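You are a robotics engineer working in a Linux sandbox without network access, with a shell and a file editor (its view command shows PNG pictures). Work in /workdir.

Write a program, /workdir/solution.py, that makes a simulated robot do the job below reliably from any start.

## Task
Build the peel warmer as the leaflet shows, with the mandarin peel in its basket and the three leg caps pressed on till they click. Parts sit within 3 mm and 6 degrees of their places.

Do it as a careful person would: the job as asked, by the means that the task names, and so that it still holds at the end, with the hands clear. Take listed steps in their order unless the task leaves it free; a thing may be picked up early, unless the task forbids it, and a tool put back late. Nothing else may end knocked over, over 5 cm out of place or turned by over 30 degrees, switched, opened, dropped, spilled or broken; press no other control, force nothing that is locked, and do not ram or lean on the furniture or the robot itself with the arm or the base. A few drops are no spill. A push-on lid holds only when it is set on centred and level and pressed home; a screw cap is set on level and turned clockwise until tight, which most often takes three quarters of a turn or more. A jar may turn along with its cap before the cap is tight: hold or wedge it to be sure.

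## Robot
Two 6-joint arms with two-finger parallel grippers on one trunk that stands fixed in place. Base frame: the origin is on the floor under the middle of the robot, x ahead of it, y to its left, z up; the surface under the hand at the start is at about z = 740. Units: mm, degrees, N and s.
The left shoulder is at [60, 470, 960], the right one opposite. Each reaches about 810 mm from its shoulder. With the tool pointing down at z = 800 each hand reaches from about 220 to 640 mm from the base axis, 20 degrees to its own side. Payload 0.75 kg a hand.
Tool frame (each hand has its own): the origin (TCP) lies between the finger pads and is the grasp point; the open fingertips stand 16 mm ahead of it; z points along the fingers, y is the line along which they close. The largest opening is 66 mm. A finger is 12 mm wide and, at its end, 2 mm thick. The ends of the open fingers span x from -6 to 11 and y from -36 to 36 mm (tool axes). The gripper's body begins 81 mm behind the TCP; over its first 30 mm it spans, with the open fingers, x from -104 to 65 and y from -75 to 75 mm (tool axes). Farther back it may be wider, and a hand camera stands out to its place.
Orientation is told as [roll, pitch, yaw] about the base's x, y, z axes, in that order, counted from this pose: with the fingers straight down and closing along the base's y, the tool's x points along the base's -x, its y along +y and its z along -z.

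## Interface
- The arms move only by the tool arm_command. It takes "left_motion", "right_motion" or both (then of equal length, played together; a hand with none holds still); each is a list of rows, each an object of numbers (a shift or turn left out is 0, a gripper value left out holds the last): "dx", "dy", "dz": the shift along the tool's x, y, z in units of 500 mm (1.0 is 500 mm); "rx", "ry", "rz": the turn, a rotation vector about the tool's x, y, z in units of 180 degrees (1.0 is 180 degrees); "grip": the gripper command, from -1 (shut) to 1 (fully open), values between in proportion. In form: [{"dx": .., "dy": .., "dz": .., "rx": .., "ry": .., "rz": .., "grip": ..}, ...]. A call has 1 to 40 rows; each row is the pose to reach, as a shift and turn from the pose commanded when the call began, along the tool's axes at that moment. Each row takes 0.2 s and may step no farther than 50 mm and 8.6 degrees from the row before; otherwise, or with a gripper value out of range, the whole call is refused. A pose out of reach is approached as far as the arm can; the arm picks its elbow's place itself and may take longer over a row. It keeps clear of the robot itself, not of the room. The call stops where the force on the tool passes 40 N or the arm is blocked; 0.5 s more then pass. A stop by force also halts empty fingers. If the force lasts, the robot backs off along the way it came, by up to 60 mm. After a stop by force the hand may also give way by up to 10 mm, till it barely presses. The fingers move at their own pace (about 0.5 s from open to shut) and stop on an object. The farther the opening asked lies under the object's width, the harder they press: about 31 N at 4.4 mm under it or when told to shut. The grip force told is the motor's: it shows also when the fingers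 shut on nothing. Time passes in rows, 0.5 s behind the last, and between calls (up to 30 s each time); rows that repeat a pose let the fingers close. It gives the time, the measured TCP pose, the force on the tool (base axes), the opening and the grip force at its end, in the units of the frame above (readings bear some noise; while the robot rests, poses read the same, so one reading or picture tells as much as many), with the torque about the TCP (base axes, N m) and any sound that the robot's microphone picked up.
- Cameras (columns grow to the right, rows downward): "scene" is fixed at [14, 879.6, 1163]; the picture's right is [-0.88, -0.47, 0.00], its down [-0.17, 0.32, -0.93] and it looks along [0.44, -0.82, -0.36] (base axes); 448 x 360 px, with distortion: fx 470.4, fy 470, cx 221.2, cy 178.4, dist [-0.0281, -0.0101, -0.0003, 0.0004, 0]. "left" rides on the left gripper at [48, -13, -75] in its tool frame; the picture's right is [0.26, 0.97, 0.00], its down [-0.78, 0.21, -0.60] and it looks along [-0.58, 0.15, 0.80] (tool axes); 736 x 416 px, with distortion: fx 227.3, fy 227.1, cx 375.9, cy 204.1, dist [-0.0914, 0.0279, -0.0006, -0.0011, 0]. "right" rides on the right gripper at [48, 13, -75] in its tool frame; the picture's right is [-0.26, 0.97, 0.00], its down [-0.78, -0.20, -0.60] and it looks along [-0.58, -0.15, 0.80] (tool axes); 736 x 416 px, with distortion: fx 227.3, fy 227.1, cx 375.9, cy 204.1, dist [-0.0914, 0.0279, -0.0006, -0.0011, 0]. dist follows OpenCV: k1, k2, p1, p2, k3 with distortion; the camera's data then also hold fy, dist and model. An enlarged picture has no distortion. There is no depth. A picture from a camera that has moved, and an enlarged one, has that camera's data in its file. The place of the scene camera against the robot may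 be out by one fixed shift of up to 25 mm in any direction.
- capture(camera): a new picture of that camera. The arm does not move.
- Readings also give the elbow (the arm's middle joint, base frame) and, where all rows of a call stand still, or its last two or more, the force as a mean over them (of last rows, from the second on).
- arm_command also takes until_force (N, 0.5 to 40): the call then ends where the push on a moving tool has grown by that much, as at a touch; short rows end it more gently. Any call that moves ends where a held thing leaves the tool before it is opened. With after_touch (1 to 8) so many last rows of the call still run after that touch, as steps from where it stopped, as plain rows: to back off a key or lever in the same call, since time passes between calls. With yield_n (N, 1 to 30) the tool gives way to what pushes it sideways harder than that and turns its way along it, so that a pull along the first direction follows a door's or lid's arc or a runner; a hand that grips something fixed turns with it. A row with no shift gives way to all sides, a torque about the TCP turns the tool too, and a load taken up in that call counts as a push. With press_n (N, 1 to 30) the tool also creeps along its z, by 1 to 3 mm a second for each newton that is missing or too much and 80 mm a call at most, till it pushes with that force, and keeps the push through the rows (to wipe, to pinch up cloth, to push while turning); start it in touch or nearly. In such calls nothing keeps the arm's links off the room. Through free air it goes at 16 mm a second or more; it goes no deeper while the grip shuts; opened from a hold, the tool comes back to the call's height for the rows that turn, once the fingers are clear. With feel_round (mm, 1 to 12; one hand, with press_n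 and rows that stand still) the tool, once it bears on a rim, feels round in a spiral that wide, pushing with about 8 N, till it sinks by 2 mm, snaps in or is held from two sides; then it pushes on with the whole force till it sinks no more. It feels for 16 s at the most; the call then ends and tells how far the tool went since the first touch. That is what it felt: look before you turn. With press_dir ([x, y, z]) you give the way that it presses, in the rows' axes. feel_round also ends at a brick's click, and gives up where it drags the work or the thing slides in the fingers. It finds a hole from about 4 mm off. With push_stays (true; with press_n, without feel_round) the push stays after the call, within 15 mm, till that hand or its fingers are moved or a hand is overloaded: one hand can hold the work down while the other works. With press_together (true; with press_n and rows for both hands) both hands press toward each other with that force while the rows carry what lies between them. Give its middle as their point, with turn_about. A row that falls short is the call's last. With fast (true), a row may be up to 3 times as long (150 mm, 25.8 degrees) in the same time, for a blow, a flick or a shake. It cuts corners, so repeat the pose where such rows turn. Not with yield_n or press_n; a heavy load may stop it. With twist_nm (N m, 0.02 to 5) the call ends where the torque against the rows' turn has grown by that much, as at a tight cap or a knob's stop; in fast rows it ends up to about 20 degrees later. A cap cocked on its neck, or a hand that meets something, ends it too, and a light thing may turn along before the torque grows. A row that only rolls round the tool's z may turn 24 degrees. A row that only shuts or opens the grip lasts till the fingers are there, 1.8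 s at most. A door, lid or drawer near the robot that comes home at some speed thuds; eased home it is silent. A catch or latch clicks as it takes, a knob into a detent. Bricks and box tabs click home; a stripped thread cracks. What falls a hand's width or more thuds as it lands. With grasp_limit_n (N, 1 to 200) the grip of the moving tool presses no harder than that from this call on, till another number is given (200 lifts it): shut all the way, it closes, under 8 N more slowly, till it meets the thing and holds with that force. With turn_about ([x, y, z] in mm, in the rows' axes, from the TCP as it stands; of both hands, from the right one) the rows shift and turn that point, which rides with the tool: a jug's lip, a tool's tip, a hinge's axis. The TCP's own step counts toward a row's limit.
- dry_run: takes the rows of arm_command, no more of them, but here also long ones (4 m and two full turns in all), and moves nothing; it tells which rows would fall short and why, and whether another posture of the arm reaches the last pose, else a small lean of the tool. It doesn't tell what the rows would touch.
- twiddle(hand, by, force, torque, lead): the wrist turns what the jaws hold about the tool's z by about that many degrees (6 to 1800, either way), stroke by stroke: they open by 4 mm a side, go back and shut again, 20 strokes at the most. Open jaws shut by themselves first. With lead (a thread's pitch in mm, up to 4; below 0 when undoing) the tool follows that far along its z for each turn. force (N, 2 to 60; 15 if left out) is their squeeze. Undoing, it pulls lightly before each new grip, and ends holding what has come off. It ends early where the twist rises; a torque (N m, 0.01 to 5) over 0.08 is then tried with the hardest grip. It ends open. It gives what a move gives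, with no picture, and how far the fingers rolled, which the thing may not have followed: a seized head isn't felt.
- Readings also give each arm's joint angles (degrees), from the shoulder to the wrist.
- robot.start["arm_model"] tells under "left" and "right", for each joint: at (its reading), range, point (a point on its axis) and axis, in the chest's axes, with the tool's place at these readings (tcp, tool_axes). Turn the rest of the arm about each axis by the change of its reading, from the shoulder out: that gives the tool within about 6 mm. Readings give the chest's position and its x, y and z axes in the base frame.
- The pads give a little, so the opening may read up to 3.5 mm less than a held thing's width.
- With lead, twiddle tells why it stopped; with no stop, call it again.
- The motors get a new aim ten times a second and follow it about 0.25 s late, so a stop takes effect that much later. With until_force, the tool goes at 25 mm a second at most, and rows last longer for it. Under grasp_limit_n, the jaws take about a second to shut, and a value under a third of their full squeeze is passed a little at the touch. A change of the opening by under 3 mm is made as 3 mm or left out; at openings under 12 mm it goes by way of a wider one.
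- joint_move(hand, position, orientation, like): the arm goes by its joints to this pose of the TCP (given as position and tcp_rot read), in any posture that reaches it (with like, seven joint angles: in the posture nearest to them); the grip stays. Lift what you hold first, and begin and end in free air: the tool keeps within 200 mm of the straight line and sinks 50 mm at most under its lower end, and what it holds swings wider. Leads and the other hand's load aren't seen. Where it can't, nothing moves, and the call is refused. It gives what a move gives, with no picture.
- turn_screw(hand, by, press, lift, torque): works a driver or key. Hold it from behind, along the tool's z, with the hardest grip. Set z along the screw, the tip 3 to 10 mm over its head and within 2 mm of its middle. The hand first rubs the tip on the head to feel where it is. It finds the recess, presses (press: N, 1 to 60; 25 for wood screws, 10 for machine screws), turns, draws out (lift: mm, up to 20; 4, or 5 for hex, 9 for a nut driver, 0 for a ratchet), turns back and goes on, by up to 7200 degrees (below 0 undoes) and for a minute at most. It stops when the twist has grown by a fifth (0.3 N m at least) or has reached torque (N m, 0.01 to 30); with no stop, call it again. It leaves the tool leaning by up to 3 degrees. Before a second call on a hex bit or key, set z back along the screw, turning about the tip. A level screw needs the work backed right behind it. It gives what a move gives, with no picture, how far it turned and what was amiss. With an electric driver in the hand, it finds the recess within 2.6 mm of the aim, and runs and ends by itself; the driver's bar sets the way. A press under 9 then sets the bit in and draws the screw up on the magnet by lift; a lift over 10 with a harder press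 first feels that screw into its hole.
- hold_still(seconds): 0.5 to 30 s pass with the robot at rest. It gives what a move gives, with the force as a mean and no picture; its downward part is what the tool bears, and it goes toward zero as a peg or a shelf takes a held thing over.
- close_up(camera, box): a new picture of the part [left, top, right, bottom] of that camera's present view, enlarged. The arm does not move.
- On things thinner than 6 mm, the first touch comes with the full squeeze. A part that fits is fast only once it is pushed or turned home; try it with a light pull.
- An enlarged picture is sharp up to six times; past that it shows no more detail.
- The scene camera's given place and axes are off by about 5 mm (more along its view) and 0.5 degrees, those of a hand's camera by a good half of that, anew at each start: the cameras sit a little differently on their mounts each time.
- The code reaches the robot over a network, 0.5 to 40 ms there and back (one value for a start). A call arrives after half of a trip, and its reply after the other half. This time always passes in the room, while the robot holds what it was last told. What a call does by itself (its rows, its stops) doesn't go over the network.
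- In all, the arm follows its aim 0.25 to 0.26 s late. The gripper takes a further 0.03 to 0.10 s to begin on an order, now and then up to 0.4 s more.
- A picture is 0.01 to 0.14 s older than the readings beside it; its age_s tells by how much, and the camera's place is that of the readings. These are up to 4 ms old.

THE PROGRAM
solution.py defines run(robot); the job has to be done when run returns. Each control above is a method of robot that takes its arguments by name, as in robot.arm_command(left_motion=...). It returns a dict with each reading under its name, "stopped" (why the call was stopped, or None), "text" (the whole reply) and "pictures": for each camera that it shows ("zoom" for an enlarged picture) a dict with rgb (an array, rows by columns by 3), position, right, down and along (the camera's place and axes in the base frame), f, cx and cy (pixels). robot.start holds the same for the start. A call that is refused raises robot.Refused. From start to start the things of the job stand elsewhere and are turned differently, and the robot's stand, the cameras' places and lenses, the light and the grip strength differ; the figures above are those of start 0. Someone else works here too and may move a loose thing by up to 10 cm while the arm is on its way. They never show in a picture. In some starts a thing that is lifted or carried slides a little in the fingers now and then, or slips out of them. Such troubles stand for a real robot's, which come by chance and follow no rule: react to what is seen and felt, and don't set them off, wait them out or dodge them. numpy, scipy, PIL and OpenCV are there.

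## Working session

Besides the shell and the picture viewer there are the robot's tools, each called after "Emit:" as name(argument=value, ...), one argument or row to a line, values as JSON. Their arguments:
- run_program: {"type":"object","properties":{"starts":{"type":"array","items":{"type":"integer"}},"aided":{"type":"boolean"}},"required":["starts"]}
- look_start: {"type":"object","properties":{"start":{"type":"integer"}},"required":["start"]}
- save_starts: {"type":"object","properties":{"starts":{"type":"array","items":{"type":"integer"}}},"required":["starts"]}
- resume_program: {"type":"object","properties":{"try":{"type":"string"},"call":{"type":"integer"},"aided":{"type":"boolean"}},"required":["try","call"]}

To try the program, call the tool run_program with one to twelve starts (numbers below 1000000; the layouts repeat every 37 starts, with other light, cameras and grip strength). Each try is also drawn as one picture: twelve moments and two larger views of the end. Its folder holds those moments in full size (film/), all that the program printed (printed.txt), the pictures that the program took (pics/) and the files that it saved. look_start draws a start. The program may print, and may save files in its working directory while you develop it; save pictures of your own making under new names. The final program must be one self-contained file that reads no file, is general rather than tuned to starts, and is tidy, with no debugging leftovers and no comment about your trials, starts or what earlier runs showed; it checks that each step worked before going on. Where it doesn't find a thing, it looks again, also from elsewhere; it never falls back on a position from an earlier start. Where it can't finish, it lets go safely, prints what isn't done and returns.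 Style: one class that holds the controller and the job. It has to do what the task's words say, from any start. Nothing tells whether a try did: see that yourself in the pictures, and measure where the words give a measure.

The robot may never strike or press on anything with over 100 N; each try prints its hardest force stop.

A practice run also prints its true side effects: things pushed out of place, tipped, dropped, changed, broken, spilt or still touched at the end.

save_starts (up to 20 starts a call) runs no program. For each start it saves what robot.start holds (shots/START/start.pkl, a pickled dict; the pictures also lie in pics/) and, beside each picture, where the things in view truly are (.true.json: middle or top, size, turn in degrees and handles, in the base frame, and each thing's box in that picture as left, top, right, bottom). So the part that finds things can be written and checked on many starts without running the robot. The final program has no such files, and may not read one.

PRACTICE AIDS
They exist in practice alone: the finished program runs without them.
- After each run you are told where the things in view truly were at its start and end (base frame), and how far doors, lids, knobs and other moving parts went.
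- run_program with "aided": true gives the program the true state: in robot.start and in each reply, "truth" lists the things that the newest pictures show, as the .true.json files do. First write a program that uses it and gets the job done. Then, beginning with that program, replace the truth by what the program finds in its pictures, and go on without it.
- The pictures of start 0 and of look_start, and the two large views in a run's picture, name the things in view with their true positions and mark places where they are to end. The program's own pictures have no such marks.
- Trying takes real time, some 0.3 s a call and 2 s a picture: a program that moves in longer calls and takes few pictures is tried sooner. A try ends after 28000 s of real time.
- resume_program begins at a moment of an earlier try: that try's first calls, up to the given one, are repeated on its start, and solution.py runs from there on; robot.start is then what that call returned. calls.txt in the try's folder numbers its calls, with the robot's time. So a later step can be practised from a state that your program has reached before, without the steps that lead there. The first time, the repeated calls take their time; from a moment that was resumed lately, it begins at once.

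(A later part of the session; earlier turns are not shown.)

Emit:
run_program(
  starts=[96,97,99,112,113,114,115,116,117,118,119,120],
)

```text
start 96: the program ran to its end; ended at 993 s after 889 calls; force stops 0; side effects: none; picture: runs/062_start96/film.png
truly, at the start (base frame, mm): peel warmer base middle [476.0, 3.0, 755.0], turned -90.0 degrees; tealight holder middle [327.0, 430.0, 754.0], turned -78.0 degrees; tealight middle [294.0, 180.0, 755.0], turned -55.0 degrees; glass chimney middle [343.0, 336.0, 774.0], turned -90.0 degrees; brass leg middle [423.0, 166.0, 807.0], turned -90.0 degrees; brass leg middle [488.0, 166.0, 807.0], turned -90.0 degrees; brass leg middle [553.0, 166.0, 807.0], turned -90.0 degrees; pot ring middle [498.0, 326.0, 759.0], turned -90.0 degrees; copper pot middle [510.0, -158.0, 776.0], turned -90.0 degrees; steeping basket middle [616.0, -326.0, 764.0], turned -37.0 degrees; mandarin peel middle [359.0, -402.0, 758.0], turned 21.0 degrees; copper lid middle [407.0, -230.0, 764.0], turned -90.0 degrees; leg cap middle [436.0, -357.0, 757.0], turned 83.0 degrees; leg cap middle [354.0, -99.0, 757.0], turned 41.0 degrees; leg cap middle [291.0, -250.0, 757.0], turned -123.0 degrees; peel warmer parts board middle [435.0, -250.0, 744.0], turned -90.0 degrees
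truly, at the end (base frame, mm): peel warmer base middle [476.0, 3.0, 755.0], turned -90.0 degrees; tealight holder middle [476.0, 2.0, 758.0], turned -30.0 degrees; tealight middle [477.0, 3.0, 767.0], turned 60.0 degrees; glass chimney middle [475.0, 3.0, 778.0], turned 163.0 degrees; brass leg middle [538.0, 3.0, 811.0], turned 164.0 degrees; brass leg middle [445.0, -51.0, 812.0], turned 174.0 degrees; brass leg middle [445.0, 56.0, 811.0], turned -101.0 degrees; pot ring middle [472.0, -6.0, 856.0], turned 150.0 degrees; copper pot middle [476.0, 2.0, 850.0], turned -103.0 degrees; steeping basket middle [477.0, 3.0, 867.0], turned -26.0 degrees; copper lid middle [476.0, 3.0, 898.0], turned -162.0 degrees; leg cap middle [445.0, -51.0, 869.0], turned 83.0 degrees; leg cap middle [445.0, 56.0, 869.0], turned 40.0 degrees; leg cap middle [538.0, 3.0, 869.0], turned 130.0 degrees; peel warmer parts board middle [443.0, 281.0, 753.0], turned -90.0 degrees; peel warmer parts board middle [435.0, -250.0, 744.0], turned -90.0 degrees
The peel warmer is built.

start 97: the program ran to its end; ended at 1210 s after 1069 calls; force stops 0; side effects: none; picture: runs/062_start97/film.png
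truly, at the start (base frame, mm): peel warmer base middle [588.0, -37.0, 755.0], turned -97.0 degrees; tealight holder middle [452.0, 110.0, 754.0], turned -72.0 degrees; tealight middle [396.0, 208.0, 756.0], turned -20.0 degrees; glass chimney middle [404.0, 323.0, 774.0], turned -117.0 degrees; brass leg middle [515.0, 115.0, 807.0], turned -90.0 degrees; brass leg middle [580.0, 115.0, 807.0], turned -90.0 degrees; brass leg middle [645.0, 115.0, 807.0], turned -90.0 degrees; pot ring middle [589.0, 275.0, 759.0], turned -90.0 degrees; copper pot middle [610.0, -208.0, 776.0], turned -90.0 degrees; steeping basket middle [611.0, -315.0, 772.0], turned 0.0 degrees; mandarin peel middle [528.0, -186.0, 758.0], turned -88.0 degrees; copper lid middle [383.0, -256.0, 763.0], turned -8.0 degrees; leg cap middle [510.0, -368.0, 757.0], turned 117.0 degrees; leg cap middle [410.0, -128.0, 749.0], turned 4.0 degrees; leg cap middle [467.0, -454.0, 757.0], turned -99.0 degrees; peel warmer parts board middle [535.0, 230.0, 753.0], turned -90.0 degrees
truly, at the end (base frame, mm): peel warmer base middle [588.0, -37.0, 755.0], turned -97.0 degrees; tealight holder middle [587.0, -36.0, 758.0], turned -53.0 degrees; tealight middle [587.0, -36.0, 767.0], turned -110.0 degrees; glass chimney middle [587.0, -37.0, 778.0], turned 141.0 degrees; brass leg middle [649.0, -44.0, 811.0], turned -95.0 degrees; brass leg middle [551.0, -86.0, 811.0], turned -155.0 degrees; brass leg middle [563.0, 20.0, 811.0], turned -93.0 degrees; pot ring middle [582.0, -43.0, 856.0], turned 143.0 degrees; copper pot middle [588.0, -36.0, 850.0], turned -23.0 degrees; steeping basket middle [587.0, -37.0, 866.0], turned 103.0 degrees; copper lid middle [586.0, -37.0, 897.0], turned -99.0 degrees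; leg cap middle [551.0, -86.0, 869.0], turned 50.0 degrees; leg cap middle [649.0, -44.0, 869.0], turned 40.0 degrees; leg cap middle [563.0, 20.0, 869.0], turned -154.0 degrees; peel warmer parts board middle [535.0, -300.0, 744.0], turned -90.0 degrees
glass chimney: stopped in row 4 (left hand): the held thing left the tool; the commanded pose is now the measured one
pot ring: it is not seen in the fingers
The peel warmer is built.

start 99: the program ran to its end; ended at 1071 s after 954 calls; force stops 0; side effects: none; picture: runs/062_start99/film.png
truly, at the start (base frame, mm): peel warmer base middle [412.0, 25.0, 755.0], turned 95.0 degrees; tealight holder middle [281.0, 164.0, 752.0], turned 31.0 degrees; tealight middle [372.0, 313.0, 756.0], turned -104.0 degrees; glass chimney middle [331.0, 427.0, 774.0], turned -71.0 degrees; brass leg middle [415.0, 165.0, 807.0], turned -90.0 degrees; brass leg middle [480.0, 165.0, 807.0], turned -90.0 degrees; brass leg middle [545.0, 165.0, 807.0], turned -90.0 degrees; pot ring middle [489.0, 325.0, 759.0], turned -90.0 degrees; copper pot middle [524.0, -146.0, 776.0], turned 99.0 degrees; steeping basket middle [555.0, -303.0, 772.0], turned 8.0 degrees; mandarin peel middle [387.0, -412.0, 756.0], turned -35.0 degrees; copper lid middle [294.0, -304.0, 764.0], turned -128.0 degrees; leg cap middle [413.0, -166.0, 757.0], turned -93.0 degrees; leg cap middle [395.0, -355.0, 757.0], turned -171.0 degrees; peel warmer parts board middle [435.0, 280.0, 753.0], turned -90.0 degrees; peel warmer parts board middle [435.0, -250.0, 744.0], turned -90.0 degrees
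truly, at the end (base frame, mm): peel warmer base middle [412.0, 25.0, 755.0], turned 95.0 degrees; tealight holder middle [412.0, 25.0, 758.0], turned 155.0 degrees; tealight middle [412.0, 25.0, 767.0], turned -124.0 degrees; glass chimney middle [411.0, 24.0, 778.0], turned 162.0 degrees; brass leg middle [447.0, -27.0, 811.0], turned 153.0 degrees; brass leg middle [439.0, 81.0, 812.0], turned -107.0 degrees; brass leg middle [350.0, 19.0, 812.0], turned -121.0 degrees; pot ring middle [417.0, 16.0, 856.0], turned -146.0 degrees; copper pot middle [412.0, 23.0, 850.0], turned 65.0 degrees; steeping basket middle [412.0, 24.0, 867.0], turned -3.0 degrees; copper lid middle [413.0, 24.0, 898.0], turned 165.0 degrees; leg cap middle [447.0, -27.0, 869.0], turned 42.0 degrees; leg cap middle [439.0, 80.0, 869.0], turned 156.0 degrees; leg cap middle [350.0, 19.0, 869.0], turned -133.0 degrees; peel warmer parts board middle [435.0, 280.0, 753.0], turned -90.0 degrees; peel warmer parts board middle [435.0, -250.0, 744.0], turned -90.0 degrees
leg cap: it is not where it was
The peel warmer is built.

start 112: the program ran to its end; ended at 1093 s after 971 calls; force stops 0; side effects: none; picture: runs/062_start112/film.png
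truly, at the start (base frame, mm): peel warmer base middle [500.0, 65.0, 755.0], turned -92.0 degrees; tealight holder middle [402.0, 246.0, 754.0], turned -130.0 degrees; tealight middle [346.0, 474.0, 756.0], turned 111.0 degrees; glass chimney middle [389.0, 342.0, 774.0], turned 27.0 degrees; brass leg middle [465.0, 226.0, 807.0], turned -88.0 degrees; brass leg middle [530.0, 228.0, 807.0], turned -88.0 degrees; brass leg middle [595.0, 230.0, 807.0], turned -88.0 degrees; pot ring middle [535.0, 388.0, 759.0], turned -88.0 degrees; copper pot middle [560.0, -108.0, 776.0], turned -90.0 degrees; steeping basket middle [558.0, -311.0, 772.0], turned -70.0 degrees; mandarin peel middle [340.0, -348.0, 755.0], turned -71.0 degrees; copper lid middle [457.0, -180.0, 764.0], turned -90.0 degrees; leg cap middle [428.0, -332.0, 757.0], turned -65.0 degrees; leg cap middle [458.0, -266.0, 757.0], turned -91.0 degrees; leg cap middle [554.0, -200.0, 757.0], turned -166.0 degrees; peel warmer parts board middle [481.0, 342.0, 753.0], turned -88.0 degrees
truly, at the end (base frame, mm): peel warmer base middle [500.0, 65.0, 755.0], turned -92.0 degrees; tealight holder middle [500.0, 66.0, 758.0], turned -108.0 degrees; tealight middle [499.0, 66.0, 767.0], turned 158.0 degrees; glass chimney middle [500.0, 66.0, 778.0], turned 73.0 degrees; brass leg middle [563.0, 64.0, 812.0], turned 174.0 degrees; brass leg middle [468.0, 12.0, 812.0], turned -114.0 degrees; brass leg middle [471.0, 120.0, 811.0], turned -102.0 degrees; pot ring middle [496.0, 57.0, 856.0], turned 148.0 degrees; copper pot middle [500.0, 65.0, 850.0], turned -113.0 degrees; steeping basket middle [500.0, 65.0, 867.0], turned -120.0 degrees; copper lid middle [501.0, 65.0, 898.0], turned -165.0 degrees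; leg cap middle [563.0, 64.0, 869.0], turned -115.0 degrees; leg cap middle [471.0, 120.0, 869.0], turned -9.0 degrees; leg cap middle [467.0, 12.0, 869.0], turned -107.0 degrees; peel warmer parts board middle [481.0, 342.0, 753.0], turned -88.0 degrees; peel warmer parts board middle [485.0, -200.0, 744.0], turned -90.0 degrees
mandarin peel: it is not where it was
copper lid: it is not where it was
The peel warmer is built.

start 113: the program ran to its end; ended at 1032 s after 915 calls; force stops 0; side effects: none; picture: runs/062_start113/film.png
truly, at the start (base frame, mm): peel warmer base middle [535.0, -35.0, 755.0], turned -90.0 degrees; tealight holder middle [346.0, 156.0, 754.0], turned -168.0 degrees; tealight middle [521.0, 213.0, 756.0], turned 1.0 degrees; glass chimney middle [405.0, 354.0, 774.0], turned 98.0 degrees; brass leg middle [437.0, 158.0, 807.0], turned -92.0 degrees; brass leg middle [502.0, 156.0, 807.0], turned -92.0 degrees; brass leg middle [567.0, 154.0, 807.0], turned -92.0 degrees; pot ring middle [517.0, 315.0, 759.0], turned -92.0 degrees; copper pot middle [560.0, -208.0, 776.0], turned -90.0 degrees; steeping basket middle [651.0, -383.0, 769.0], turned 170.0 degrees; mandarin peel middle [366.0, -152.0, 758.0], turned 151.0 degrees; copper lid middle [457.0, -280.0, 764.0], turned -90.0 degrees; leg cap middle [421.0, -501.0, 749.0], turned 8.0 degrees; leg cap middle [445.0, -208.0, 757.0], turned 53.0 degrees; leg cap middle [506.0, -446.0, 757.0], turned -44.0 degrees; peel warmer parts board middle [485.0, -300.0, 744.0], turned -90.0 degrees
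truly, at the end (base frame, mm): peel warmer base middle [535.0, -35.0, 755.0], turned -90.0 degrees; tealight holder middle [535.0, -36.0, 758.0], turned 143.0 degrees; tealight middle [535.0, -35.0, 767.0], turned 35.0 degrees; glass chimney middle [535.0, -35.0, 778.0], turned -12.0 degrees; brass leg middle [597.0, -35.0, 812.0], turned -90.0 degrees; brass leg middle [504.0, -89.0, 812.0], turned 169.0 degrees; brass leg middle [504.0, 19.0, 811.0], turned -102.0 degrees; pot ring middle [530.0, -43.0, 856.0], turned 150.0 degrees; copper pot middle [534.0, -36.0, 850.0], turned -101.0 degrees; steeping basket middle [535.0, -35.0, 867.0], turned -167.0 degrees; copper lid middle [535.0, -35.0, 898.0], turned 16.0 degrees; leg cap middle [597.0, -35.0, 869.0], turned -63.0 degrees; leg cap middle [504.0, 19.0, 869.0], turned 149.0 degrees; leg cap middle [503.0, -89.0, 869.0], turned -8.0 degrees; peel warmer parts board middle [485.0, -300.0, 744.0], turned -90.0 degrees; peel warmer parts board middle [463.0, 270.0, 753.0], turned -92.0 degrees
The peel warmer is built.

start 114: the program ran to its end; ended at 1032 s after 933 calls; force stops 0; side effects: none; picture: runs/062_start114/film.png
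truly, at the start (base frame, mm): peel warmer base middle [454.0, 60.0, 755.0], turned -86.0 degrees; tealight holder middle [330.0, 307.0, 752.0], turned -4.0 degrees; tealight middle [433.0, 289.0, 756.0], turned -81.0 degrees; glass chimney middle [380.0, 214.0, 774.0], turned -16.0 degrees; brass leg middle [465.0, 215.0, 807.0], turned -90.0 degrees; brass leg middle [530.0, 215.0, 807.0], turned -90.0 degrees; brass leg middle [595.0, 215.0, 807.0], turned -90.0 degrees; pot ring middle [539.0, 375.0, 759.0], turned -90.0 degrees; copper pot middle [557.0, -125.0, 776.0], turned -92.0 degrees; steeping basket middle [570.0, -305.0, 772.0], turned -102.0 degrees; mandarin peel middle [529.0, -215.0, 758.0], turned -152.0 degrees; copper lid middle [452.0, -194.0, 764.0], turned -92.0 degrees; leg cap middle [442.0, -312.0, 757.0], turned -95.0 degrees; leg cap middle [425.0, -103.0, 757.0], turned -122.0 degrees; leg cap middle [343.0, -240.0, 757.0], turned -34.0 degrees; peel warmer parts board middle [480.0, -215.0, 744.0], turned -92.0 degrees
truly, at the end (base frame, mm): peel warmer base middle [454.0, 60.0, 755.0], turned -86.0 degrees; tealight holder middle [454.0, 60.0, 758.0], turned 97.0 degrees; tealight middle [455.0, 60.0, 767.0], turned -66.0 degrees; glass chimney middle [454.0, 60.0, 778.0], turned -121.0 degrees; brass leg middle [515.0, 64.0, 811.0], turned -108.0 degrees; brass leg middle [427.0, 4.0, 812.0], turned -120.0 degrees; brass leg middle [419.0, 111.0, 811.0], turned -108.0 degrees; pot ring middle [463.0, 60.0, 856.0], turned -86.0 degrees; copper pot middle [453.0, 59.0, 850.0], turned -77.0 degrees; steeping basket middle [452.0, 59.0, 866.0], turned -145.0 degrees; copper lid middle [453.0, 60.0, 897.0], turned -161.0 degrees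; leg cap middle [427.0, 4.0, 869.0], turned -139.0 degrees; leg cap middle [419.0, 111.0, 869.0], turned -51.0 degrees; leg cap middle [515.0, 64.0, 869.0], turned -102.0 degrees; peel warmer parts board middle [485.0, 330.0, 753.0], turned -90.0 degrees; peel warmer parts board middle [480.0, -215.0, 744.0], turned -92.0 degrees
leg cap: it is not where it was
The peel warmer is built.

start 115: the program ran to its end; ended at 1093 s after 1010 calls; force stops 0; side effects: none; picture: runs/062_start115/film.png
truly, at the start (base frame, mm): peel warmer base middle [535.0, 15.0, 755.0], turned -90.0 degrees; tealight holder middle [332.0, 160.0, 752.0], turned 123.0 degrees; tealight middle [394.0, 410.0, 756.0], turned -6.0 degrees; glass chimney middle [410.0, 258.0, 774.0], turned 87.0 degrees; brass leg middle [465.0, 177.0, 807.0], turned -87.0 degrees; brass leg middle [530.0, 181.0, 807.0], turned -87.0 degrees; brass leg middle [595.0, 184.0, 807.0], turned -87.0 degrees; pot ring middle [531.0, 341.0, 759.0], turned -87.0 degrees; copper pot middle [578.0, -224.0, 776.0], turned 88.0 degrees; steeping basket middle [557.0, -366.0, 772.0], turned 77.0 degrees; mandarin peel middle [383.0, -394.0, 758.0], turned 147.0 degrees; copper lid middle [367.0, -126.0, 764.0], turned -78.0 degrees; leg cap middle [446.0, -88.0, 749.0], turned -90.0 degrees; leg cap middle [433.0, -334.0, 757.0], turned -52.0 degrees; leg cap middle [362.0, -204.0, 757.0], turned 68.0 degrees; peel warmer parts board middle [476.0, -270.0, 744.0], turned -93.0 degrees
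truly, at the end (base frame, mm): peel warmer base middle [535.0, 15.0, 755.0], turned -90.0 degrees; tealight holder middle [535.0, 16.0, 758.0], turned -102.0 degrees; tealight middle [535.0, 15.0, 767.0], turned 41.0 degrees; glass chimney middle [534.0, 15.0, 778.0], turned 159.0 degrees; brass leg middle [597.0, 15.0, 812.0], turned -174.0 degrees; brass leg middle [504.0, -38.0, 812.0], turned -169.0 degrees; brass leg middle [504.0, 69.0, 811.0], turned -105.0 degrees; pot ring middle [531.0, 8.0, 856.0], turned 150.0 degrees; copper pot middle [536.0, 16.0, 850.0], turned 176.0 degrees; steeping basket middle [536.0, 16.0, 867.0], turned -174.0 degrees; copper lid middle [535.0, 16.0, 898.0], turned -91.0 degrees; leg cap middle [504.0, -38.0, 869.0], turned -31.0 degrees; leg cap middle [504.0, 69.0, 869.0], turned 54.0 degrees; leg cap middle [597.0, 15.0, 869.0], turned -18.0 degrees; peel warmer parts board middle [479.0, 293.0, 753.0], turned -87.0 degrees; peel warmer parts board middle [476.0, -270.0, 744.0], turned -93.0 degrees
The peel warmer is built.

start 116: the program ran to its end; ended at 1204 s after 1027 calls; force stops 0; side effects: none; picture: runs/062_start116/film.png
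truly, at the start (base frame, mm): peel warmer base middle [485.0, 65.0, 755.0], turned -90.0 degrees; tealight holder middle [341.0, 165.0, 752.0], turned 89.0 degrees; tealight middle [365.0, 291.0, 756.0], turned 44.0 degrees; glass chimney middle [304.0, 475.0, 773.0], turned -18.0 degrees; brass leg middle [415.0, 215.0, 807.0], turned -90.0 degrees; brass leg middle [480.0, 215.0, 807.0], turned -90.0 degrees; brass leg middle [545.0, 215.0, 807.0], turned -90.0 degrees; pot ring middle [489.0, 375.0, 759.0], turned -90.0 degrees; copper pot middle [510.0, -108.0, 776.0], turned -90.0 degrees; steeping basket middle [562.0, -270.0, 772.0], turned 109.0 degrees; mandarin peel middle [382.0, -348.0, 758.0], turned 12.0 degrees; copper lid middle [358.0, -218.0, 764.0], turned 15.0 degrees; leg cap middle [393.0, -17.0, 749.0], turned -12.0 degrees; leg cap middle [341.0, -102.0, 757.0], turned -23.0 degrees; leg cap middle [410.0, -79.0, 757.0], turned 78.0 degrees; peel warmer parts board middle [435.0, -200.0, 744.0], turned -90.0 degrees
truly, at the end (base frame, mm): peel warmer base middle [485.0, 65.0, 755.0], turned -90.0 degrees; tealight holder middle [485.0, 65.0, 758.0], turned 132.0 degrees; tealight middle [485.0, 64.0, 767.0], turned 68.0 degrees; glass chimney middle [485.0, 65.0, 778.0], turned 151.0 degrees; brass leg middle [547.0, 65.0, 812.0], turned 176.0 degrees; brass leg middle [454.0, 11.0, 811.0], turned -111.0 degrees; brass leg middle [454.0, 119.0, 811.0], turned -101.0 degrees; pot ring middle [495.0, 65.0, 856.0], turned -90.0 degrees; copper pot middle [485.0, 65.0, 850.0], turned -138.0 degrees; steeping basket middle [485.0, 65.0, 866.0], turned -143.0 degrees; copper lid middle [486.0, 65.0, 897.0], turned 110.0 degrees; leg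 cap middle [454.0, 119.0, 869.0], turned 13.0 degrees; leg cap middle [547.0, 65.0, 869.0], turned 13.0 degrees; leg cap middle [454.0, 11.0, 869.0], turned 114.0 degrees; peel warmer parts board middle [435.0, 330.0, 753.0], turned -90.0 degrees; peel warmer parts board middle [435.0, -200.0, 744.0], turned -90.0 degrees
leg cap: not seated yet
leg cap: it is not where it was
The peel warmer is built.

start 117: the program ran to its end; ended at 1047 s after 940 calls; force stops 0; side effects: none; picture: runs/062_start117/film.png
truly, at the start (base frame, mm): peel warmer base middle [436.0, 24.0, 755.0], turned 92.0 degrees; tealight holder middle [357.0, 160.0, 754.0], turned -63.0 degrees; tealight middle [286.0, 154.0, 755.0], turned -88.0 degrees; glass chimney middle [304.0, 255.0, 774.0], turned 80.0 degrees; brass leg middle [415.0, 165.0, 807.0], turned -90.0 degrees; brass leg middle [480.0, 165.0, 807.0], turned -90.0 degrees; brass leg middle [545.0, 165.0, 807.0], turned -90.0 degrees; pot ring middle [489.0, 325.0, 759.0], turned -90.0 degrees; copper pot middle [510.0, -158.0, 776.0], turned -90.0 degrees; steeping basket middle [599.0, -292.0, 769.0], turned 153.0 degrees; mandarin peel middle [308.0, -101.0, 758.0], turned 55.0 degrees; copper lid middle [398.0, -123.0, 764.0], turned 166.0 degrees; leg cap middle [427.0, -342.0, 757.0], turned -60.0 degrees; leg cap middle [367.0, -317.0, 757.0], turned -171.0 degrees; leg cap middle [438.0, -256.0, 757.0], turned 69.0 degrees; peel warmer parts board middle [435.0, -250.0, 744.0], turned -90.0 degrees
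truly, at the end (base frame, mm): peel warmer base middle [436.0, 24.0, 755.0], turned 92.0 degrees; tealight holder middle [436.0, 24.0, 758.0], turned -133.0 degrees; tealight middle [437.0, 23.0, 767.0], turned 48.0 degrees; glass chimney middle [436.0, 24.0, 778.0], turned 153.0 degrees; brass leg middle [469.0, -29.0, 811.0], turned 174.0 degrees; brass leg middle [466.0, 78.0, 811.0], turned -99.0 degrees; brass leg middle [374.0, 22.0, 812.0], turned -109.0 degrees; pot ring middle [441.0, 15.0, 856.0], turned -148.0 degrees; copper pot middle [435.0, 23.0, 850.0], turned 177.0 degrees; steeping basket middle [435.0, 23.0, 867.0], turned -157.0 degrees; copper lid middle [435.0, 23.0, 898.0], turned 85.0 degrees; leg cap middle [469.0, -29.0, 869.0], turned 86.0 degrees; leg cap middle [466.0, 78.0, 869.0], turned 131.0 degrees; leg cap middle [374.0, 22.0, 869.0], turned 82.0 degrees; peel warmer parts board middle [435.0, 280.0, 753.0], turned -90.0 degrees; peel warmer parts board middle [435.0, -250.0, 744.0], turned -90.0 degrees
The peel warmer is built.

start 118: the program ran to its end; ended at 1333 s after 1146 calls; force stops 0; side effects: none; picture: runs/062_start118/film.png
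truly, at the start (base frame, mm): peel warmer base middle [448.0, 71.0, 755.0], turned 3.0 degrees; tealight holder middle [355.0, 208.0, 754.0], turned -123.0 degrees; tealight middle [303.0, 282.0, 756.0], turned -57.0 degrees; glass chimney middle [280.0, 418.0, 772.0], turned -29.0 degrees; brass leg middle [415.0, 215.0, 807.0], turned -90.0 degrees; brass leg middle [480.0, 215.0, 807.0], turned -90.0 degrees; brass leg middle [545.0, 215.0, 807.0], turned -90.0 degrees; pot ring middle [489.0, 375.0, 759.0], turned -90.0 degrees; copper pot middle [517.0, -97.0, 776.0], turned -91.0 degrees; steeping basket middle [518.0, -305.0, 772.0], turned -65.0 degrees; mandarin peel middle [368.0, -255.0, 758.0], turned 8.0 degrees; copper lid middle [413.0, -168.0, 764.0], turned -91.0 degrees; leg cap middle [329.0, -387.0, 749.0], turned -177.0 degrees; leg cap middle [389.0, -334.0, 757.0], turned 29.0 degrees; leg cap middle [276.0, -66.0, 749.0], turned -106.0 degrees; peel warmer parts board middle [441.0, -188.0, 744.0], turned -91.0 degrees
truly, at the end (base frame, mm): peel warmer base middle [448.0, 71.0, 755.0], turned 3.0 degrees; tealight holder middle [449.0, 71.0, 758.0], turned 138.0 degrees; tealight middle [450.0, 72.0, 767.0], turned -59.0 degrees; glass chimney middle [448.0, 71.0, 778.0], turned 52.0 degrees; brass leg middle [503.0, 42.0, 811.0], turned -80.0 degrees; brass leg middle [396.0, 37.0, 811.0], turned -115.0 degrees; brass leg middle [445.0, 133.0, 811.0], turned -101.0 degrees; pot ring middle [457.0, 66.0, 856.0], turned -117.0 degrees; copper pot middle [448.0, 69.0, 850.0], turned -153.0 degrees; steeping basket middle [448.0, 70.0, 866.0], turned -180.0 degrees; copper lid middle [449.0, 70.0, 897.0], turned -152.0 degrees;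 leg cap middle [503.0, 42.0, 869.0], turned 106.0 degrees; leg cap middle [396.0, 37.0, 869.0], turned -21.0 degrees; leg cap middle [445.0, 133.0, 869.0], turned -176.0 degrees; peel warmer parts board middle [435.0, 330.0, 753.0], turned -90.0 degrees; peel warmer parts board middle [440.0, -191.0, 744.0], turned -90.0 degrees
leg cap: not seated yet
leg cap: not seated yet
steeping basket: it is not to be seen
The peel warmer is built.

start 119: the program ran to its end; ended at 1118 s after 958 calls; force stops 0; side effects: none; picture: runs/062_start119/film.png
truly, at the start (base frame, mm): peel warmer base middle [410.0, -40.0, 755.0], turned -95.0 degrees; tealight holder middle [283.0, 110.0, 754.0], turned -88.0 degrees; tealight middle [286.0, 183.0, 756.0], turned 90.0 degrees; glass chimney middle [307.0, 366.0, 774.0], turned 20.0 degrees; brass leg middle [367.0, 113.0, 807.0], turned -88.0 degrees; brass leg middle [432.0, 116.0, 807.0], turned -88.0 degrees; brass leg middle [497.0, 118.0, 807.0], turned -88.0 degrees; pot ring middle [436.0, 276.0, 759.0], turned -88.0 degrees; copper pot middle [460.0, -208.0, 776.0], turned -90.0 degrees; steeping basket middle [541.0, -332.0, 771.0], turned 119.0 degrees; mandarin peel middle [279.0, -405.0, 758.0], turned 28.0 degrees; copper lid middle [292.0, -268.0, 764.0], turned -99.0 degrees; leg cap middle [432.0, -353.0, 757.0], turned -24.0 degrees; leg cap middle [273.0, -465.0, 751.0], turned -118.0 degrees; leg cap middle [334.0, -382.0, 757.0], turned -29.0 degrees; peel warmer parts board middle [385.0, -300.0, 744.0], turned -90.0 degrees
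truly, at the end (base frame, mm): peel warmer base middle [410.0, -40.0, 755.0], turned -95.0 degrees; tealight holder middle [411.0, -40.0, 758.0], turned -9.0 degrees; tealight middle [411.0, -40.0, 767.0], turned 97.0 degrees; glass chimney middle [411.0, -41.0, 778.0], turned -102.0 degrees; brass leg middle [472.0, -46.0, 811.0], turned -104.0 degrees; brass leg middle [375.0, -91.0, 811.0], turned 177.0 degrees; brass leg middle [384.0, 16.0, 811.0], turned -102.0 degrees; pot ring middle [405.0, -48.0, 856.0], turned 145.0 degrees; copper pot middle [410.0, -41.0, 850.0], turned -95.0 degrees; steeping basket middle [410.0, -41.0, 866.0], turned 127.0 degrees; copper lid middle [410.0, -41.0, 897.0], turned 171.0 degrees; leg cap middle [375.0, -91.0, 869.0], turned 67.0 degrees; leg cap middle [472.0, -46.0, 869.0], turned 43.0 degrees; leg cap middle [384.0, 16.0, 869.0], turned 136.0 degrees; peel warmer parts board middle [385.0, -300.0, 744.0], turned -90.0 degrees; peel warmer parts board middle [383.0, 229.0, 753.0], turned -88.0 degrees
tealight: it is not where it was
glass chimney: stopped in row 7 (left hand): the held thing left the tool; the commanded pose is now the measured one
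The peel warmer is built.

start 120: the program ran to its end; ended at 1103 s after 960 calls; force stops 0; side effects: none; picture: runs/062_start120/film.png
truly, at the start (base frame, mm): peel warmer base middle [476.0, 11.0, 755.0], turned -83.0 degrees; tealight holder middle [309.0, 120.0, 753.0], turned 37.0 degrees; tealight middle [293.0, 241.0, 756.0], turned 93.0 degrees; glass chimney middle [303.0, 359.0, 774.0], turned -30.0 degrees; brass leg middle [415.0, 165.0, 807.0], turned -90.0 degrees; brass leg middle [480.0, 165.0, 807.0], turned -90.0 degrees; brass leg middle [545.0, 165.0, 807.0], turned -90.0 degrees; pot ring middle [489.0, 325.0, 759.0], turned -90.0 degrees; copper pot middle [510.0, -158.0, 776.0], turned -90.0 degrees; steeping basket middle [570.0, -323.0, 772.0], turned 13.0 degrees; mandarin peel middle [282.0, -190.0, 755.0], turned 44.0 degrees; copper lid middle [373.0, -164.0, 764.0], turned 98.0 degrees; leg cap middle [361.0, -371.0, 757.0], turned 171.0 degrees; leg cap middle [492.0, -344.0, 757.0], turned -22.0 degrees; leg cap middle [455.0, -284.0, 757.0], turned 15.0 degrees; peel warmer parts board middle [435.0, -250.0, 744.0], turned -90.0 degrees
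truly, at the end (base frame, mm): peel warmer base middle [476.0, 11.0, 755.0], turned -83.0 degrees; tealight holder middle [476.0, 11.0, 758.0], turned 64.0 degrees; tealight middle [476.0, 10.0, 767.0], turned -164.0 degrees; glass chimney middle [475.0, 11.0, 778.0], turned 29.0 degrees; brass leg middle [537.0, 19.0, 812.0], turned 170.0 degrees; brass leg middle [451.0, -46.0, 812.0], turned 160.0 degrees; brass leg middle [438.0, 61.0, 811.0], turned -106.0 degrees; pot ring middle [485.0, 13.0, 856.0], turned -83.0 degrees; copper pot middle [474.0, 11.0, 850.0], turned 1.0 degrees; steeping basket middle [476.0, 11.0, 867.0], turned 139.0 degrees; copper lid middle [476.0, 10.0, 898.0], turned -169.0 degrees; leg cap middle [537.0, 19.0, 869.0], turned 82.0 degrees; leg cap middle [451.0, -46.0, 869.0], turned 10.0 degrees; leg cap middle [438.0, 61.0, 869.0], turned 94.0 degrees; peel warmer parts board middle [435.0, 280.0, 753.0], turned -90.0 degrees; peel warmer parts board middle [435.0, -250.0, 744.0], turned -90.0 degrees
tealight holder: it is not where it was
leg cap: it is not where it was
The peel warmer is built.
```

```bash
cd /workdir && diff solution.py scratch/solution_061.py && echo same; ls runs/062_start118 runs/062_start118/film; for s in 96 97 99 112 113 114 115 116 117 118 119 120; do echo "== $s"; cat runs/062_start$s/printed.txt; done
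```

```text
same
runs/062_start118:
calls.txt
film
film.png
pics
printed.txt
solution.py

runs/062_start118/film:
00_0s.png
01_51s.png
02_92s.png
03_149s.png
04_212s.png
05_330s.png
06_452s.png
07_655s.png
08_773s.png
09_953s.png
10_1116s.png
11_1333s.png
== 96
The peel warmer is built.
== 97
glass chimney: stopped in row 4 (left hand): the held thing left the tool; the commanded pose is now the measured one
pot ring: it is not seen in the fingers
The peel warmer is built.
== 99
leg cap: it is not where it was
The peel warmer is built.
== 112
mandarin peel: it is not where it was
copper lid: it is not where it was
The peel warmer is built.
== 113
The peel warmer is built.
== 114
leg cap: it is not where it was
The peel warmer is built.
== 115
The peel warmer is built.
== 116
leg cap: not seated yet
leg cap: it is not where it was
The peel warmer is built.
== 117
The peel warmer is built.
== 118
leg cap: not seated yet
leg cap: not seated yet
steeping basket: it is not to be seen
The peel warmer is built.
== 119
tealight: it is not where it was
glass chimney: stopped in row 7 (left hand): the held thing left the tool; the commanded pose is now the measured one
The peel warmer is built.
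== 120
tealight holder: it is not where it was
leg cap: it is not where it was
The peel warmer is built.
```

View /workdir/runs/062_start118/film.png

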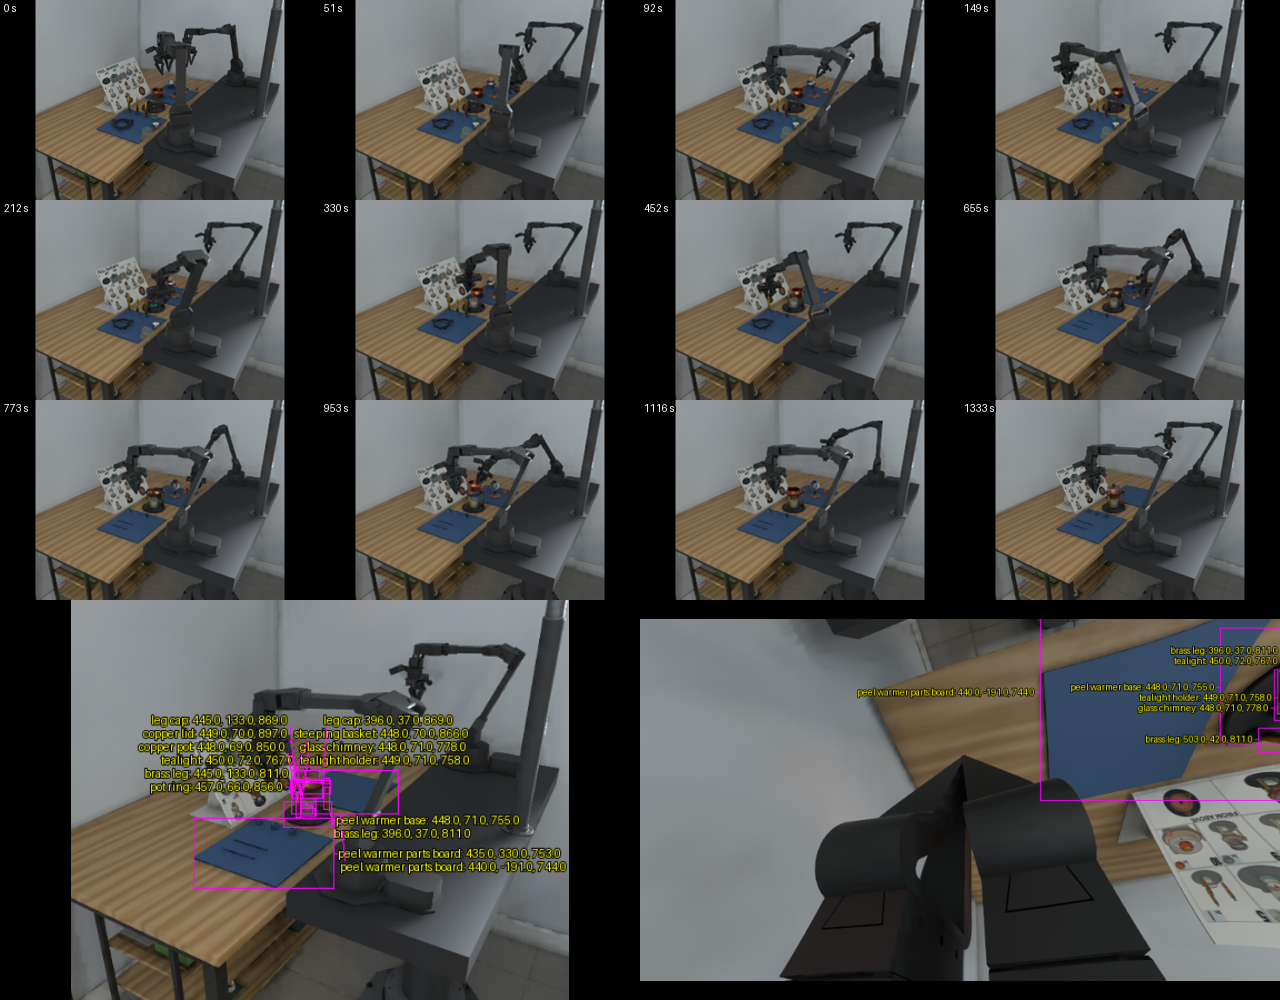

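View /workdir/runs/062_start97/film.png

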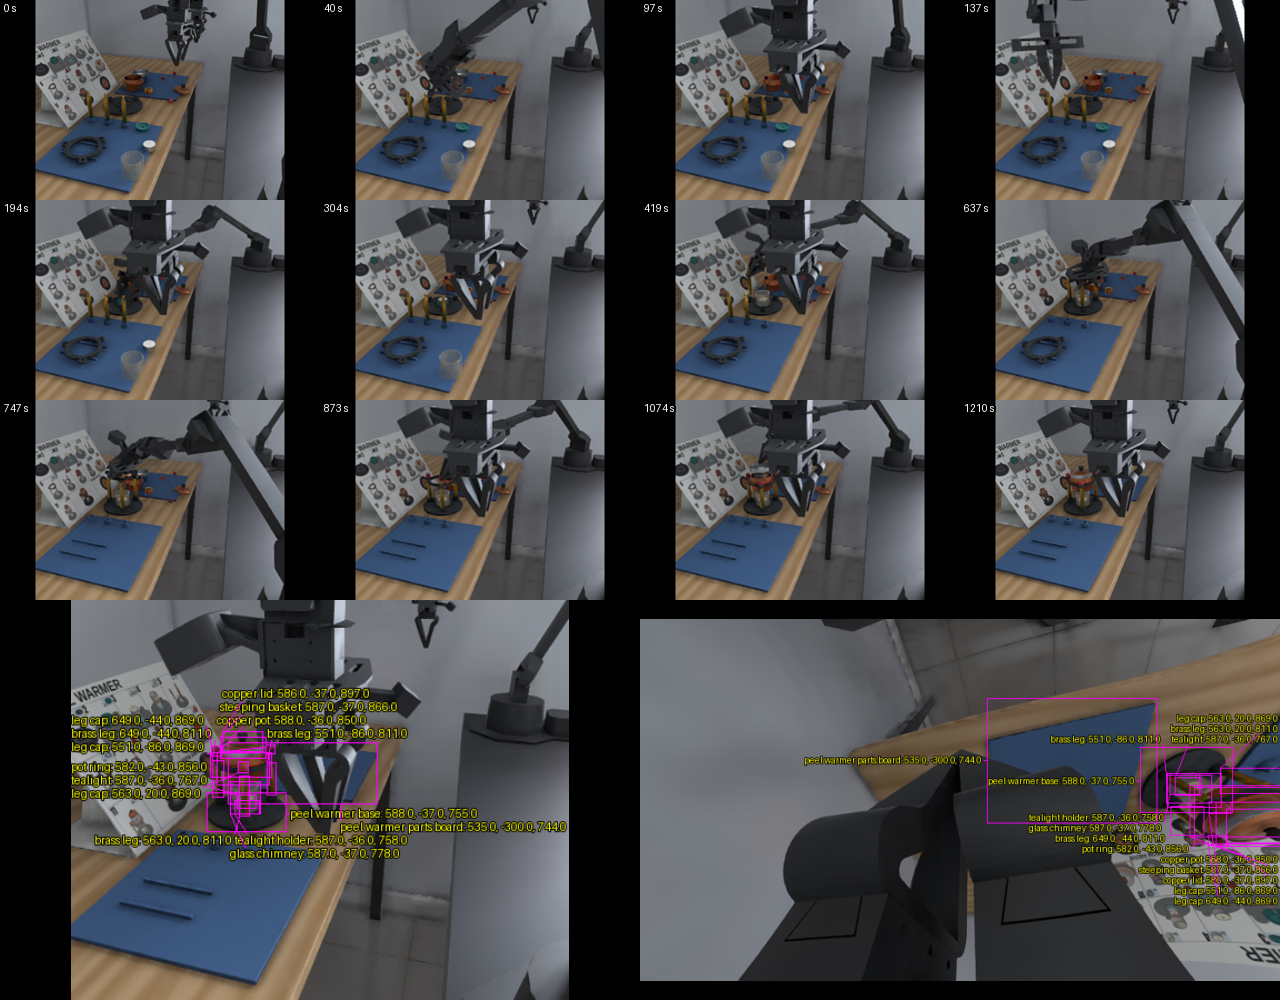

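```bash
cd /workdir && ls runs/062_start118/pics | wc -l; ls runs/062_start118/pics | tail -30; tail -5 runs/062_start118/calls.txt | cut -c1-250; for s in 96 97 99 112 113 114 115 116 117 118 119 120; do echo -n "$s clicks: "; grep -ci click runs/062_start$s/calls.txt; done; grep -n "def " solution.py | sed -n 1,200p
```

```text
736
979_zoom.json
979_zoom.png
980_zoom.json
980_zoom.png
981_zoom.json
981_zoom.png
983_left.json
983_left.png
984_zoom.json
984_zoom.png
985_zoom.json
985_zoom.png
986_zoom.json
986_zoom.png
989_right.json
989_right.png
990_zoom.json
990_zoom.png
991_zoom.json
991_zoom.png
992_zoom.json
992_zoom.png
994_right.json
994_right.png
995_zoom.json
995_zoom.png
996_zoom.json
996_zoom.png
997_zoom.json
997_zoom.png
1142 1325.7 s arm_command
1143 1329.8 s arm_command
1144 1329.8 s close_up
1145 1330.1 s close_up
1146 1333.4 s arm_command
96 clicks: 0
97 clicks: 0
99 clicks: 0
112 clicks: 0
113 clicks: 0
114 clicks: 0
115 clicks: 0
116 clicks: 0
117 clicks: 0
118 clicks: 0
119 clicks: 0
120 clicks: 0
38:def unit(v):
43:def turn(vector):
48:def turn_vector(matrix):
52:def angle(a, b):
56:def pose(position=(0, 0, 0), rotation=np.eye(3)):
62:def inverse(frame):
66:def apply(frame, points):
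70:def shifted(frame, shift):
74:def nudged(frame, twist):
79:def twist_to(start, goal):
83:def about_y(radians):
87:def about_z(degrees):
91:def angle_of(frame):
95:def heading(frame):
99:def nearest_third(frame, other):
109:def shape(*lathes, clear=False):
131:def compound(members):
137:def ball_radius(solid):
142:def skin(faces, count=40):
152:def hidden_by_solid(solid, frame, points, eye):
179:def hidden_by_hull(planes, points, eye):
188:def outline(solid, frame, eye, spacing):
225:def project(view, points):
232:def inside(view, pixels, margin=3):
237:def visible_edges(view, solid, frame, spacing, others=()):
260:def sample(image, pixels):
265:def edge_normals(view, world, tangents):
271:def edge_peaks(view, pixels, normals, reach):
287:def twist_rows(view, world, origin, normals):
295:def refine(view, solid, frame, slack, others=(), blur=BLUR):
318:def level_shift(view, solid, frame, others=()):
328:def make_view(picture, frame, fingers=()):
343:def zoom_box(picture, camera, point, radius):
356:def edge_maps(view, shrink, spread):
373:def search(view, solid, frames, reach, others=(), keep=4):
435:def part(name, materials, hold, width, squeeze, mate, seat, entry, entered):
475:def in_the_clear(view, points):
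482:def well_seen(camera, points):
490:def wood_colour(view, table_points):
497:def material_maps(view, wood):
509:def table_mask(floor):
518:def relief_of(ground):
527:def silhouette(view, thing):
536:def coverage(view, chances, points):
542:def likeness(view, chances, free, solid, rotation, places):
552:def rim_likeness(view, solid, places):
561:def best_places(places, scores, apart):
570:def attitudes(kind, fallen=False):
575:    def tipped(degrees, count):
589:def middle_of(thing):
593:def tilt_of(frame):
597:def cap_end_agrees(view, frame):
606:def recognise(view, kind, middle, reach, others=(), fallen=False, depths=(1,), heights=(0, np.inf)):
618:    def merit(fit):
634:def finger_section(z, x_low, x_high, thickness):
640:def block(x, y, z):
644:def cloud(corners, spacing):
665:def tip_offset(opening):
669:def both_fingers(points, opening):
677:def finger_hulls(tool, opening, margin=1.0):
683:def finger_wire(opening, eye):
698:def distance_to(solid, frame, points):
727:def leaning(azimuth, lean):
732:def bearing(arm, point):
736:def chain(arm, q):
749:def forward(arm, q):
753:def jacobian(arm, q, point):
759:def solve_joints(arm, frame):
771:def weight_torques(arm, q):
780:def joint_errors(arm, q, trim):
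785:def lag(arm, q):
792:def camera_mount(arm, trim):
796:def camera_at(arm, q, trim):
800:def tool_at(arm, q):
805:def joints_for(arm, tool):
811:def strain(q):
822:def novelty(q, others):
827:def fine_step(arm, tool, point, slack=1.0):
843:def grasp(kind, lean, side, azimuth, lying=False):
851:def backed(tool, distance):
858:    def __init__(self, robot):
879:    def things(self):
884:    def assembly(self):
891:    def describe_arm(self, hand):
903:    def read_pose(reading, hand):
908:    def picture_pose(picture):
912:    def read(self, reading):
923:    def set_joints(arm, q):
928:    def take_aim(self, arm):
935:    def send(self, arm, aims, pace=45.0, rest=2, **options):
971:    def drive(self, arm, path, pace=45.0, rest=2):
982:    def steer(self, arm, tool, point=PAD * EZ, slack=1.0, push=0.0):
991:    def settle(self, arm, tool, point=PAD * EZ, within=(0.4, 1.5)):
1005:    def relax(self, arm):
1009:    def set_fingers(self, arm, opening, squeeze=200):
1015:    def photo(self, arm, point=None, radius=None):
1029:    def adjust(self):
1035:        def misfit(x):
1050:    def find_fingers(self, arm):
1061:    def others(self, thing):
1064:    def close_look(self, arm, thing):
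1068:    def track(self, arm, thing, slack, strict=False):
1093:    def move_base(self, frame):
1101:    def overview(self, arm):
1117:    def map_ground(self, view):
1139:    def candidates(self, view, thing):
1160:    def neighbours(self, thing, middle):
1165:    def is_taken(self, thing, middle):
1170:    def identify(self, arm, view, thing, middle):
1198:    def colour_share(view, thing, frame):
1202:    def look_over(self, arm, point, distances, turn_by=0, slope=0.55):
1209:    def survey(self, arm):
1228:    def lose(self, thing):
1231:    def find(self, wanted):
1255:    def inspect(self, thing):
1277:    def glance(self, view, thing):
1284:    def find_base_again(self, arm):
1306:    def spot_base(self, arm, point, distance):
1317:    def find_base(self, arm, distance):
1327:    def calibrate(self, arm, distance):
1348:    def get_ready(self):
1373:    def ground_at(self, points):
1378:    def gaps(self, tool, opening, held=None, skip=(), floor=-np.inf):
1404:    def clearance(self, arm, tool, floor=-np.inf):
1407:    def effort(self, arm, tool, opening, rise=0.0, skip=(), leeway=0.0):
1419:    def raised(self, arm, q, height):
1432:    def route(self, arm, goal):
1435:        def least(a, b):
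1453:    def travel(self, arm, tool, rest=3):
1459:    def slide(self, arm, tool, pace=15.0, rest=1):
1466:    def park(self, arm):
1472:    def viewpoints(self, arm, point, distances, turns=range(-90, 91, 15), leans=range(-10, 51, 10), spins=(0,)):
1482:    def go_look(self, arm, options, cost):
1489:    def arm_for(self, point):
1494:    def carrier(self, thing):
1498:    def seat(self, thing):
1503:    def is_seated(self, thing, aside=2.8, above=2.5, tilt=4):
1507:    def is_near_seat(self, thing):
1510:    def picks(self, arm, thing):
1528:    def placing(self, arm, thing, grip, leeway=0.0):
1539:    def plan(self, arm, thing):
1553:    def free_spots(self, arm, thing):
1573:    def resting(self, arm, thing, grip, spots, leeway=0.0):
1593:    def plan_righting(self, arm, thing):
1603:    def best_hold(self, plan, thing):
1610:    def grip_at(self, arm, thing, hold):
1627:    def pick(self, arm, thing, hold):
1636:    def check_hold(self, arm):
1642:    def lower(self, arm, tool, point, force):
1659:    def press(self, arm, point, limit):
1668:    def press_cap(self, cap):
1693:    def let_go(self, arm):
1702:    def sight(self, arm, thing):
1707:    def put_on(self, arm, thing):
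1709:        def above(height, aside=(0, 0)):
1740:    def put_down(self, arm, thing):
1753:    def has_dropped(self, arm):
1758:    def recover(self, arm):
1781:    def peel_is_in(self, arm, peel):
1795:    def off_axis(self, arm, lid):
1816:    def centre(self, arm, lid):
1833:    def sits(self, arm, thing):
1849:    def mount(self, thing):
1877:    def next_part(self, kind):
1888:    def get_clear(self):
1900:    def fit_part(self, thing):
1916:    def check_caps(self):
1924:    def build(self):
1936:    def run(self):
1951:def run(robot):
```

```bash
cd /workdir && cat > scratch/off062.py <<'E'
import numpy as np
# base, holder, tealight, chimney, pot, basket, lid (end truth, rounded to mm)
R={96:[(476,3),(476,2),(477,3),(475,3),(476,2),(477,3),(476,3)],
97:[(588,-37),(587,-36),(587,-36),(587,-37),(588,-36),(587,-37),(586,-37)],
99:[(412,25),(412,25),(412,25),(411,24),(412,23),(412,24),(413,24)],
112:[(500,65),(500,66),(499,66),(500,66),(500,65),(500,65),(501,65)],
113:[(535,-35),(535,-36),(535,-35),(535,-35),(534,-36),(535,-35),(535,-35)],
114:[(454,60),(454,60),(455,60),(454,60),(453,59),(452,59),(453,60)],
115:[(535,15),(535,16),(535,15),(534,15),(536,16),(536,16),(535,16)],
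116:[(485,65),(485,65),(485,64),(485,65),(485,65),(485,65),(486,65)],
117:[(436,24),(436,24),(437,23),(436,24),(435,23),(435,23),(435,23)],
118:[(448,71),(449,71),(450,72),(448,71),(448,69),(448,70),(449,70)],
119:[(410,-40),(411,-40),(411,-40),(411,-41),(410,-41),(410,-41),(410,-41)],
120:[(476,11),(476,11),(476,10),(475,11),(474,11),(476,11),(476,10)]}
for s,v in R.items():
    v=np.array(v,float); print(s,np.round(np.linalg.norm(v[1:]-v[0],axis=1),1))
E
python3 scratch/off062.py
```

```text
96 [1. 1. 1. 1. 1. 0.]
97 [1.4 1.4 1.  1.  1.  2. ]
99 [0.  0.  1.4 2.  1.  1.4]
112 [1.  1.4 1.  0.  0.  1. ]
113 [1.  0.  0.  1.4 0.  0. ]
114 [0.  1.  0.  1.4 2.2 1. ]
115 [1.  0.  1.  1.4 1.4 1. ]
116 [0. 1. 0. 0. 0. 1.]
117 [0.  1.4 0.  1.4 1.4 1.4]
118 [1.  2.2 0.  2.  1.  1.4]
119 [1.  1.  1.4 1.  1.  1. ]
120 [0. 1. 1. 2. 0. 1.]
```

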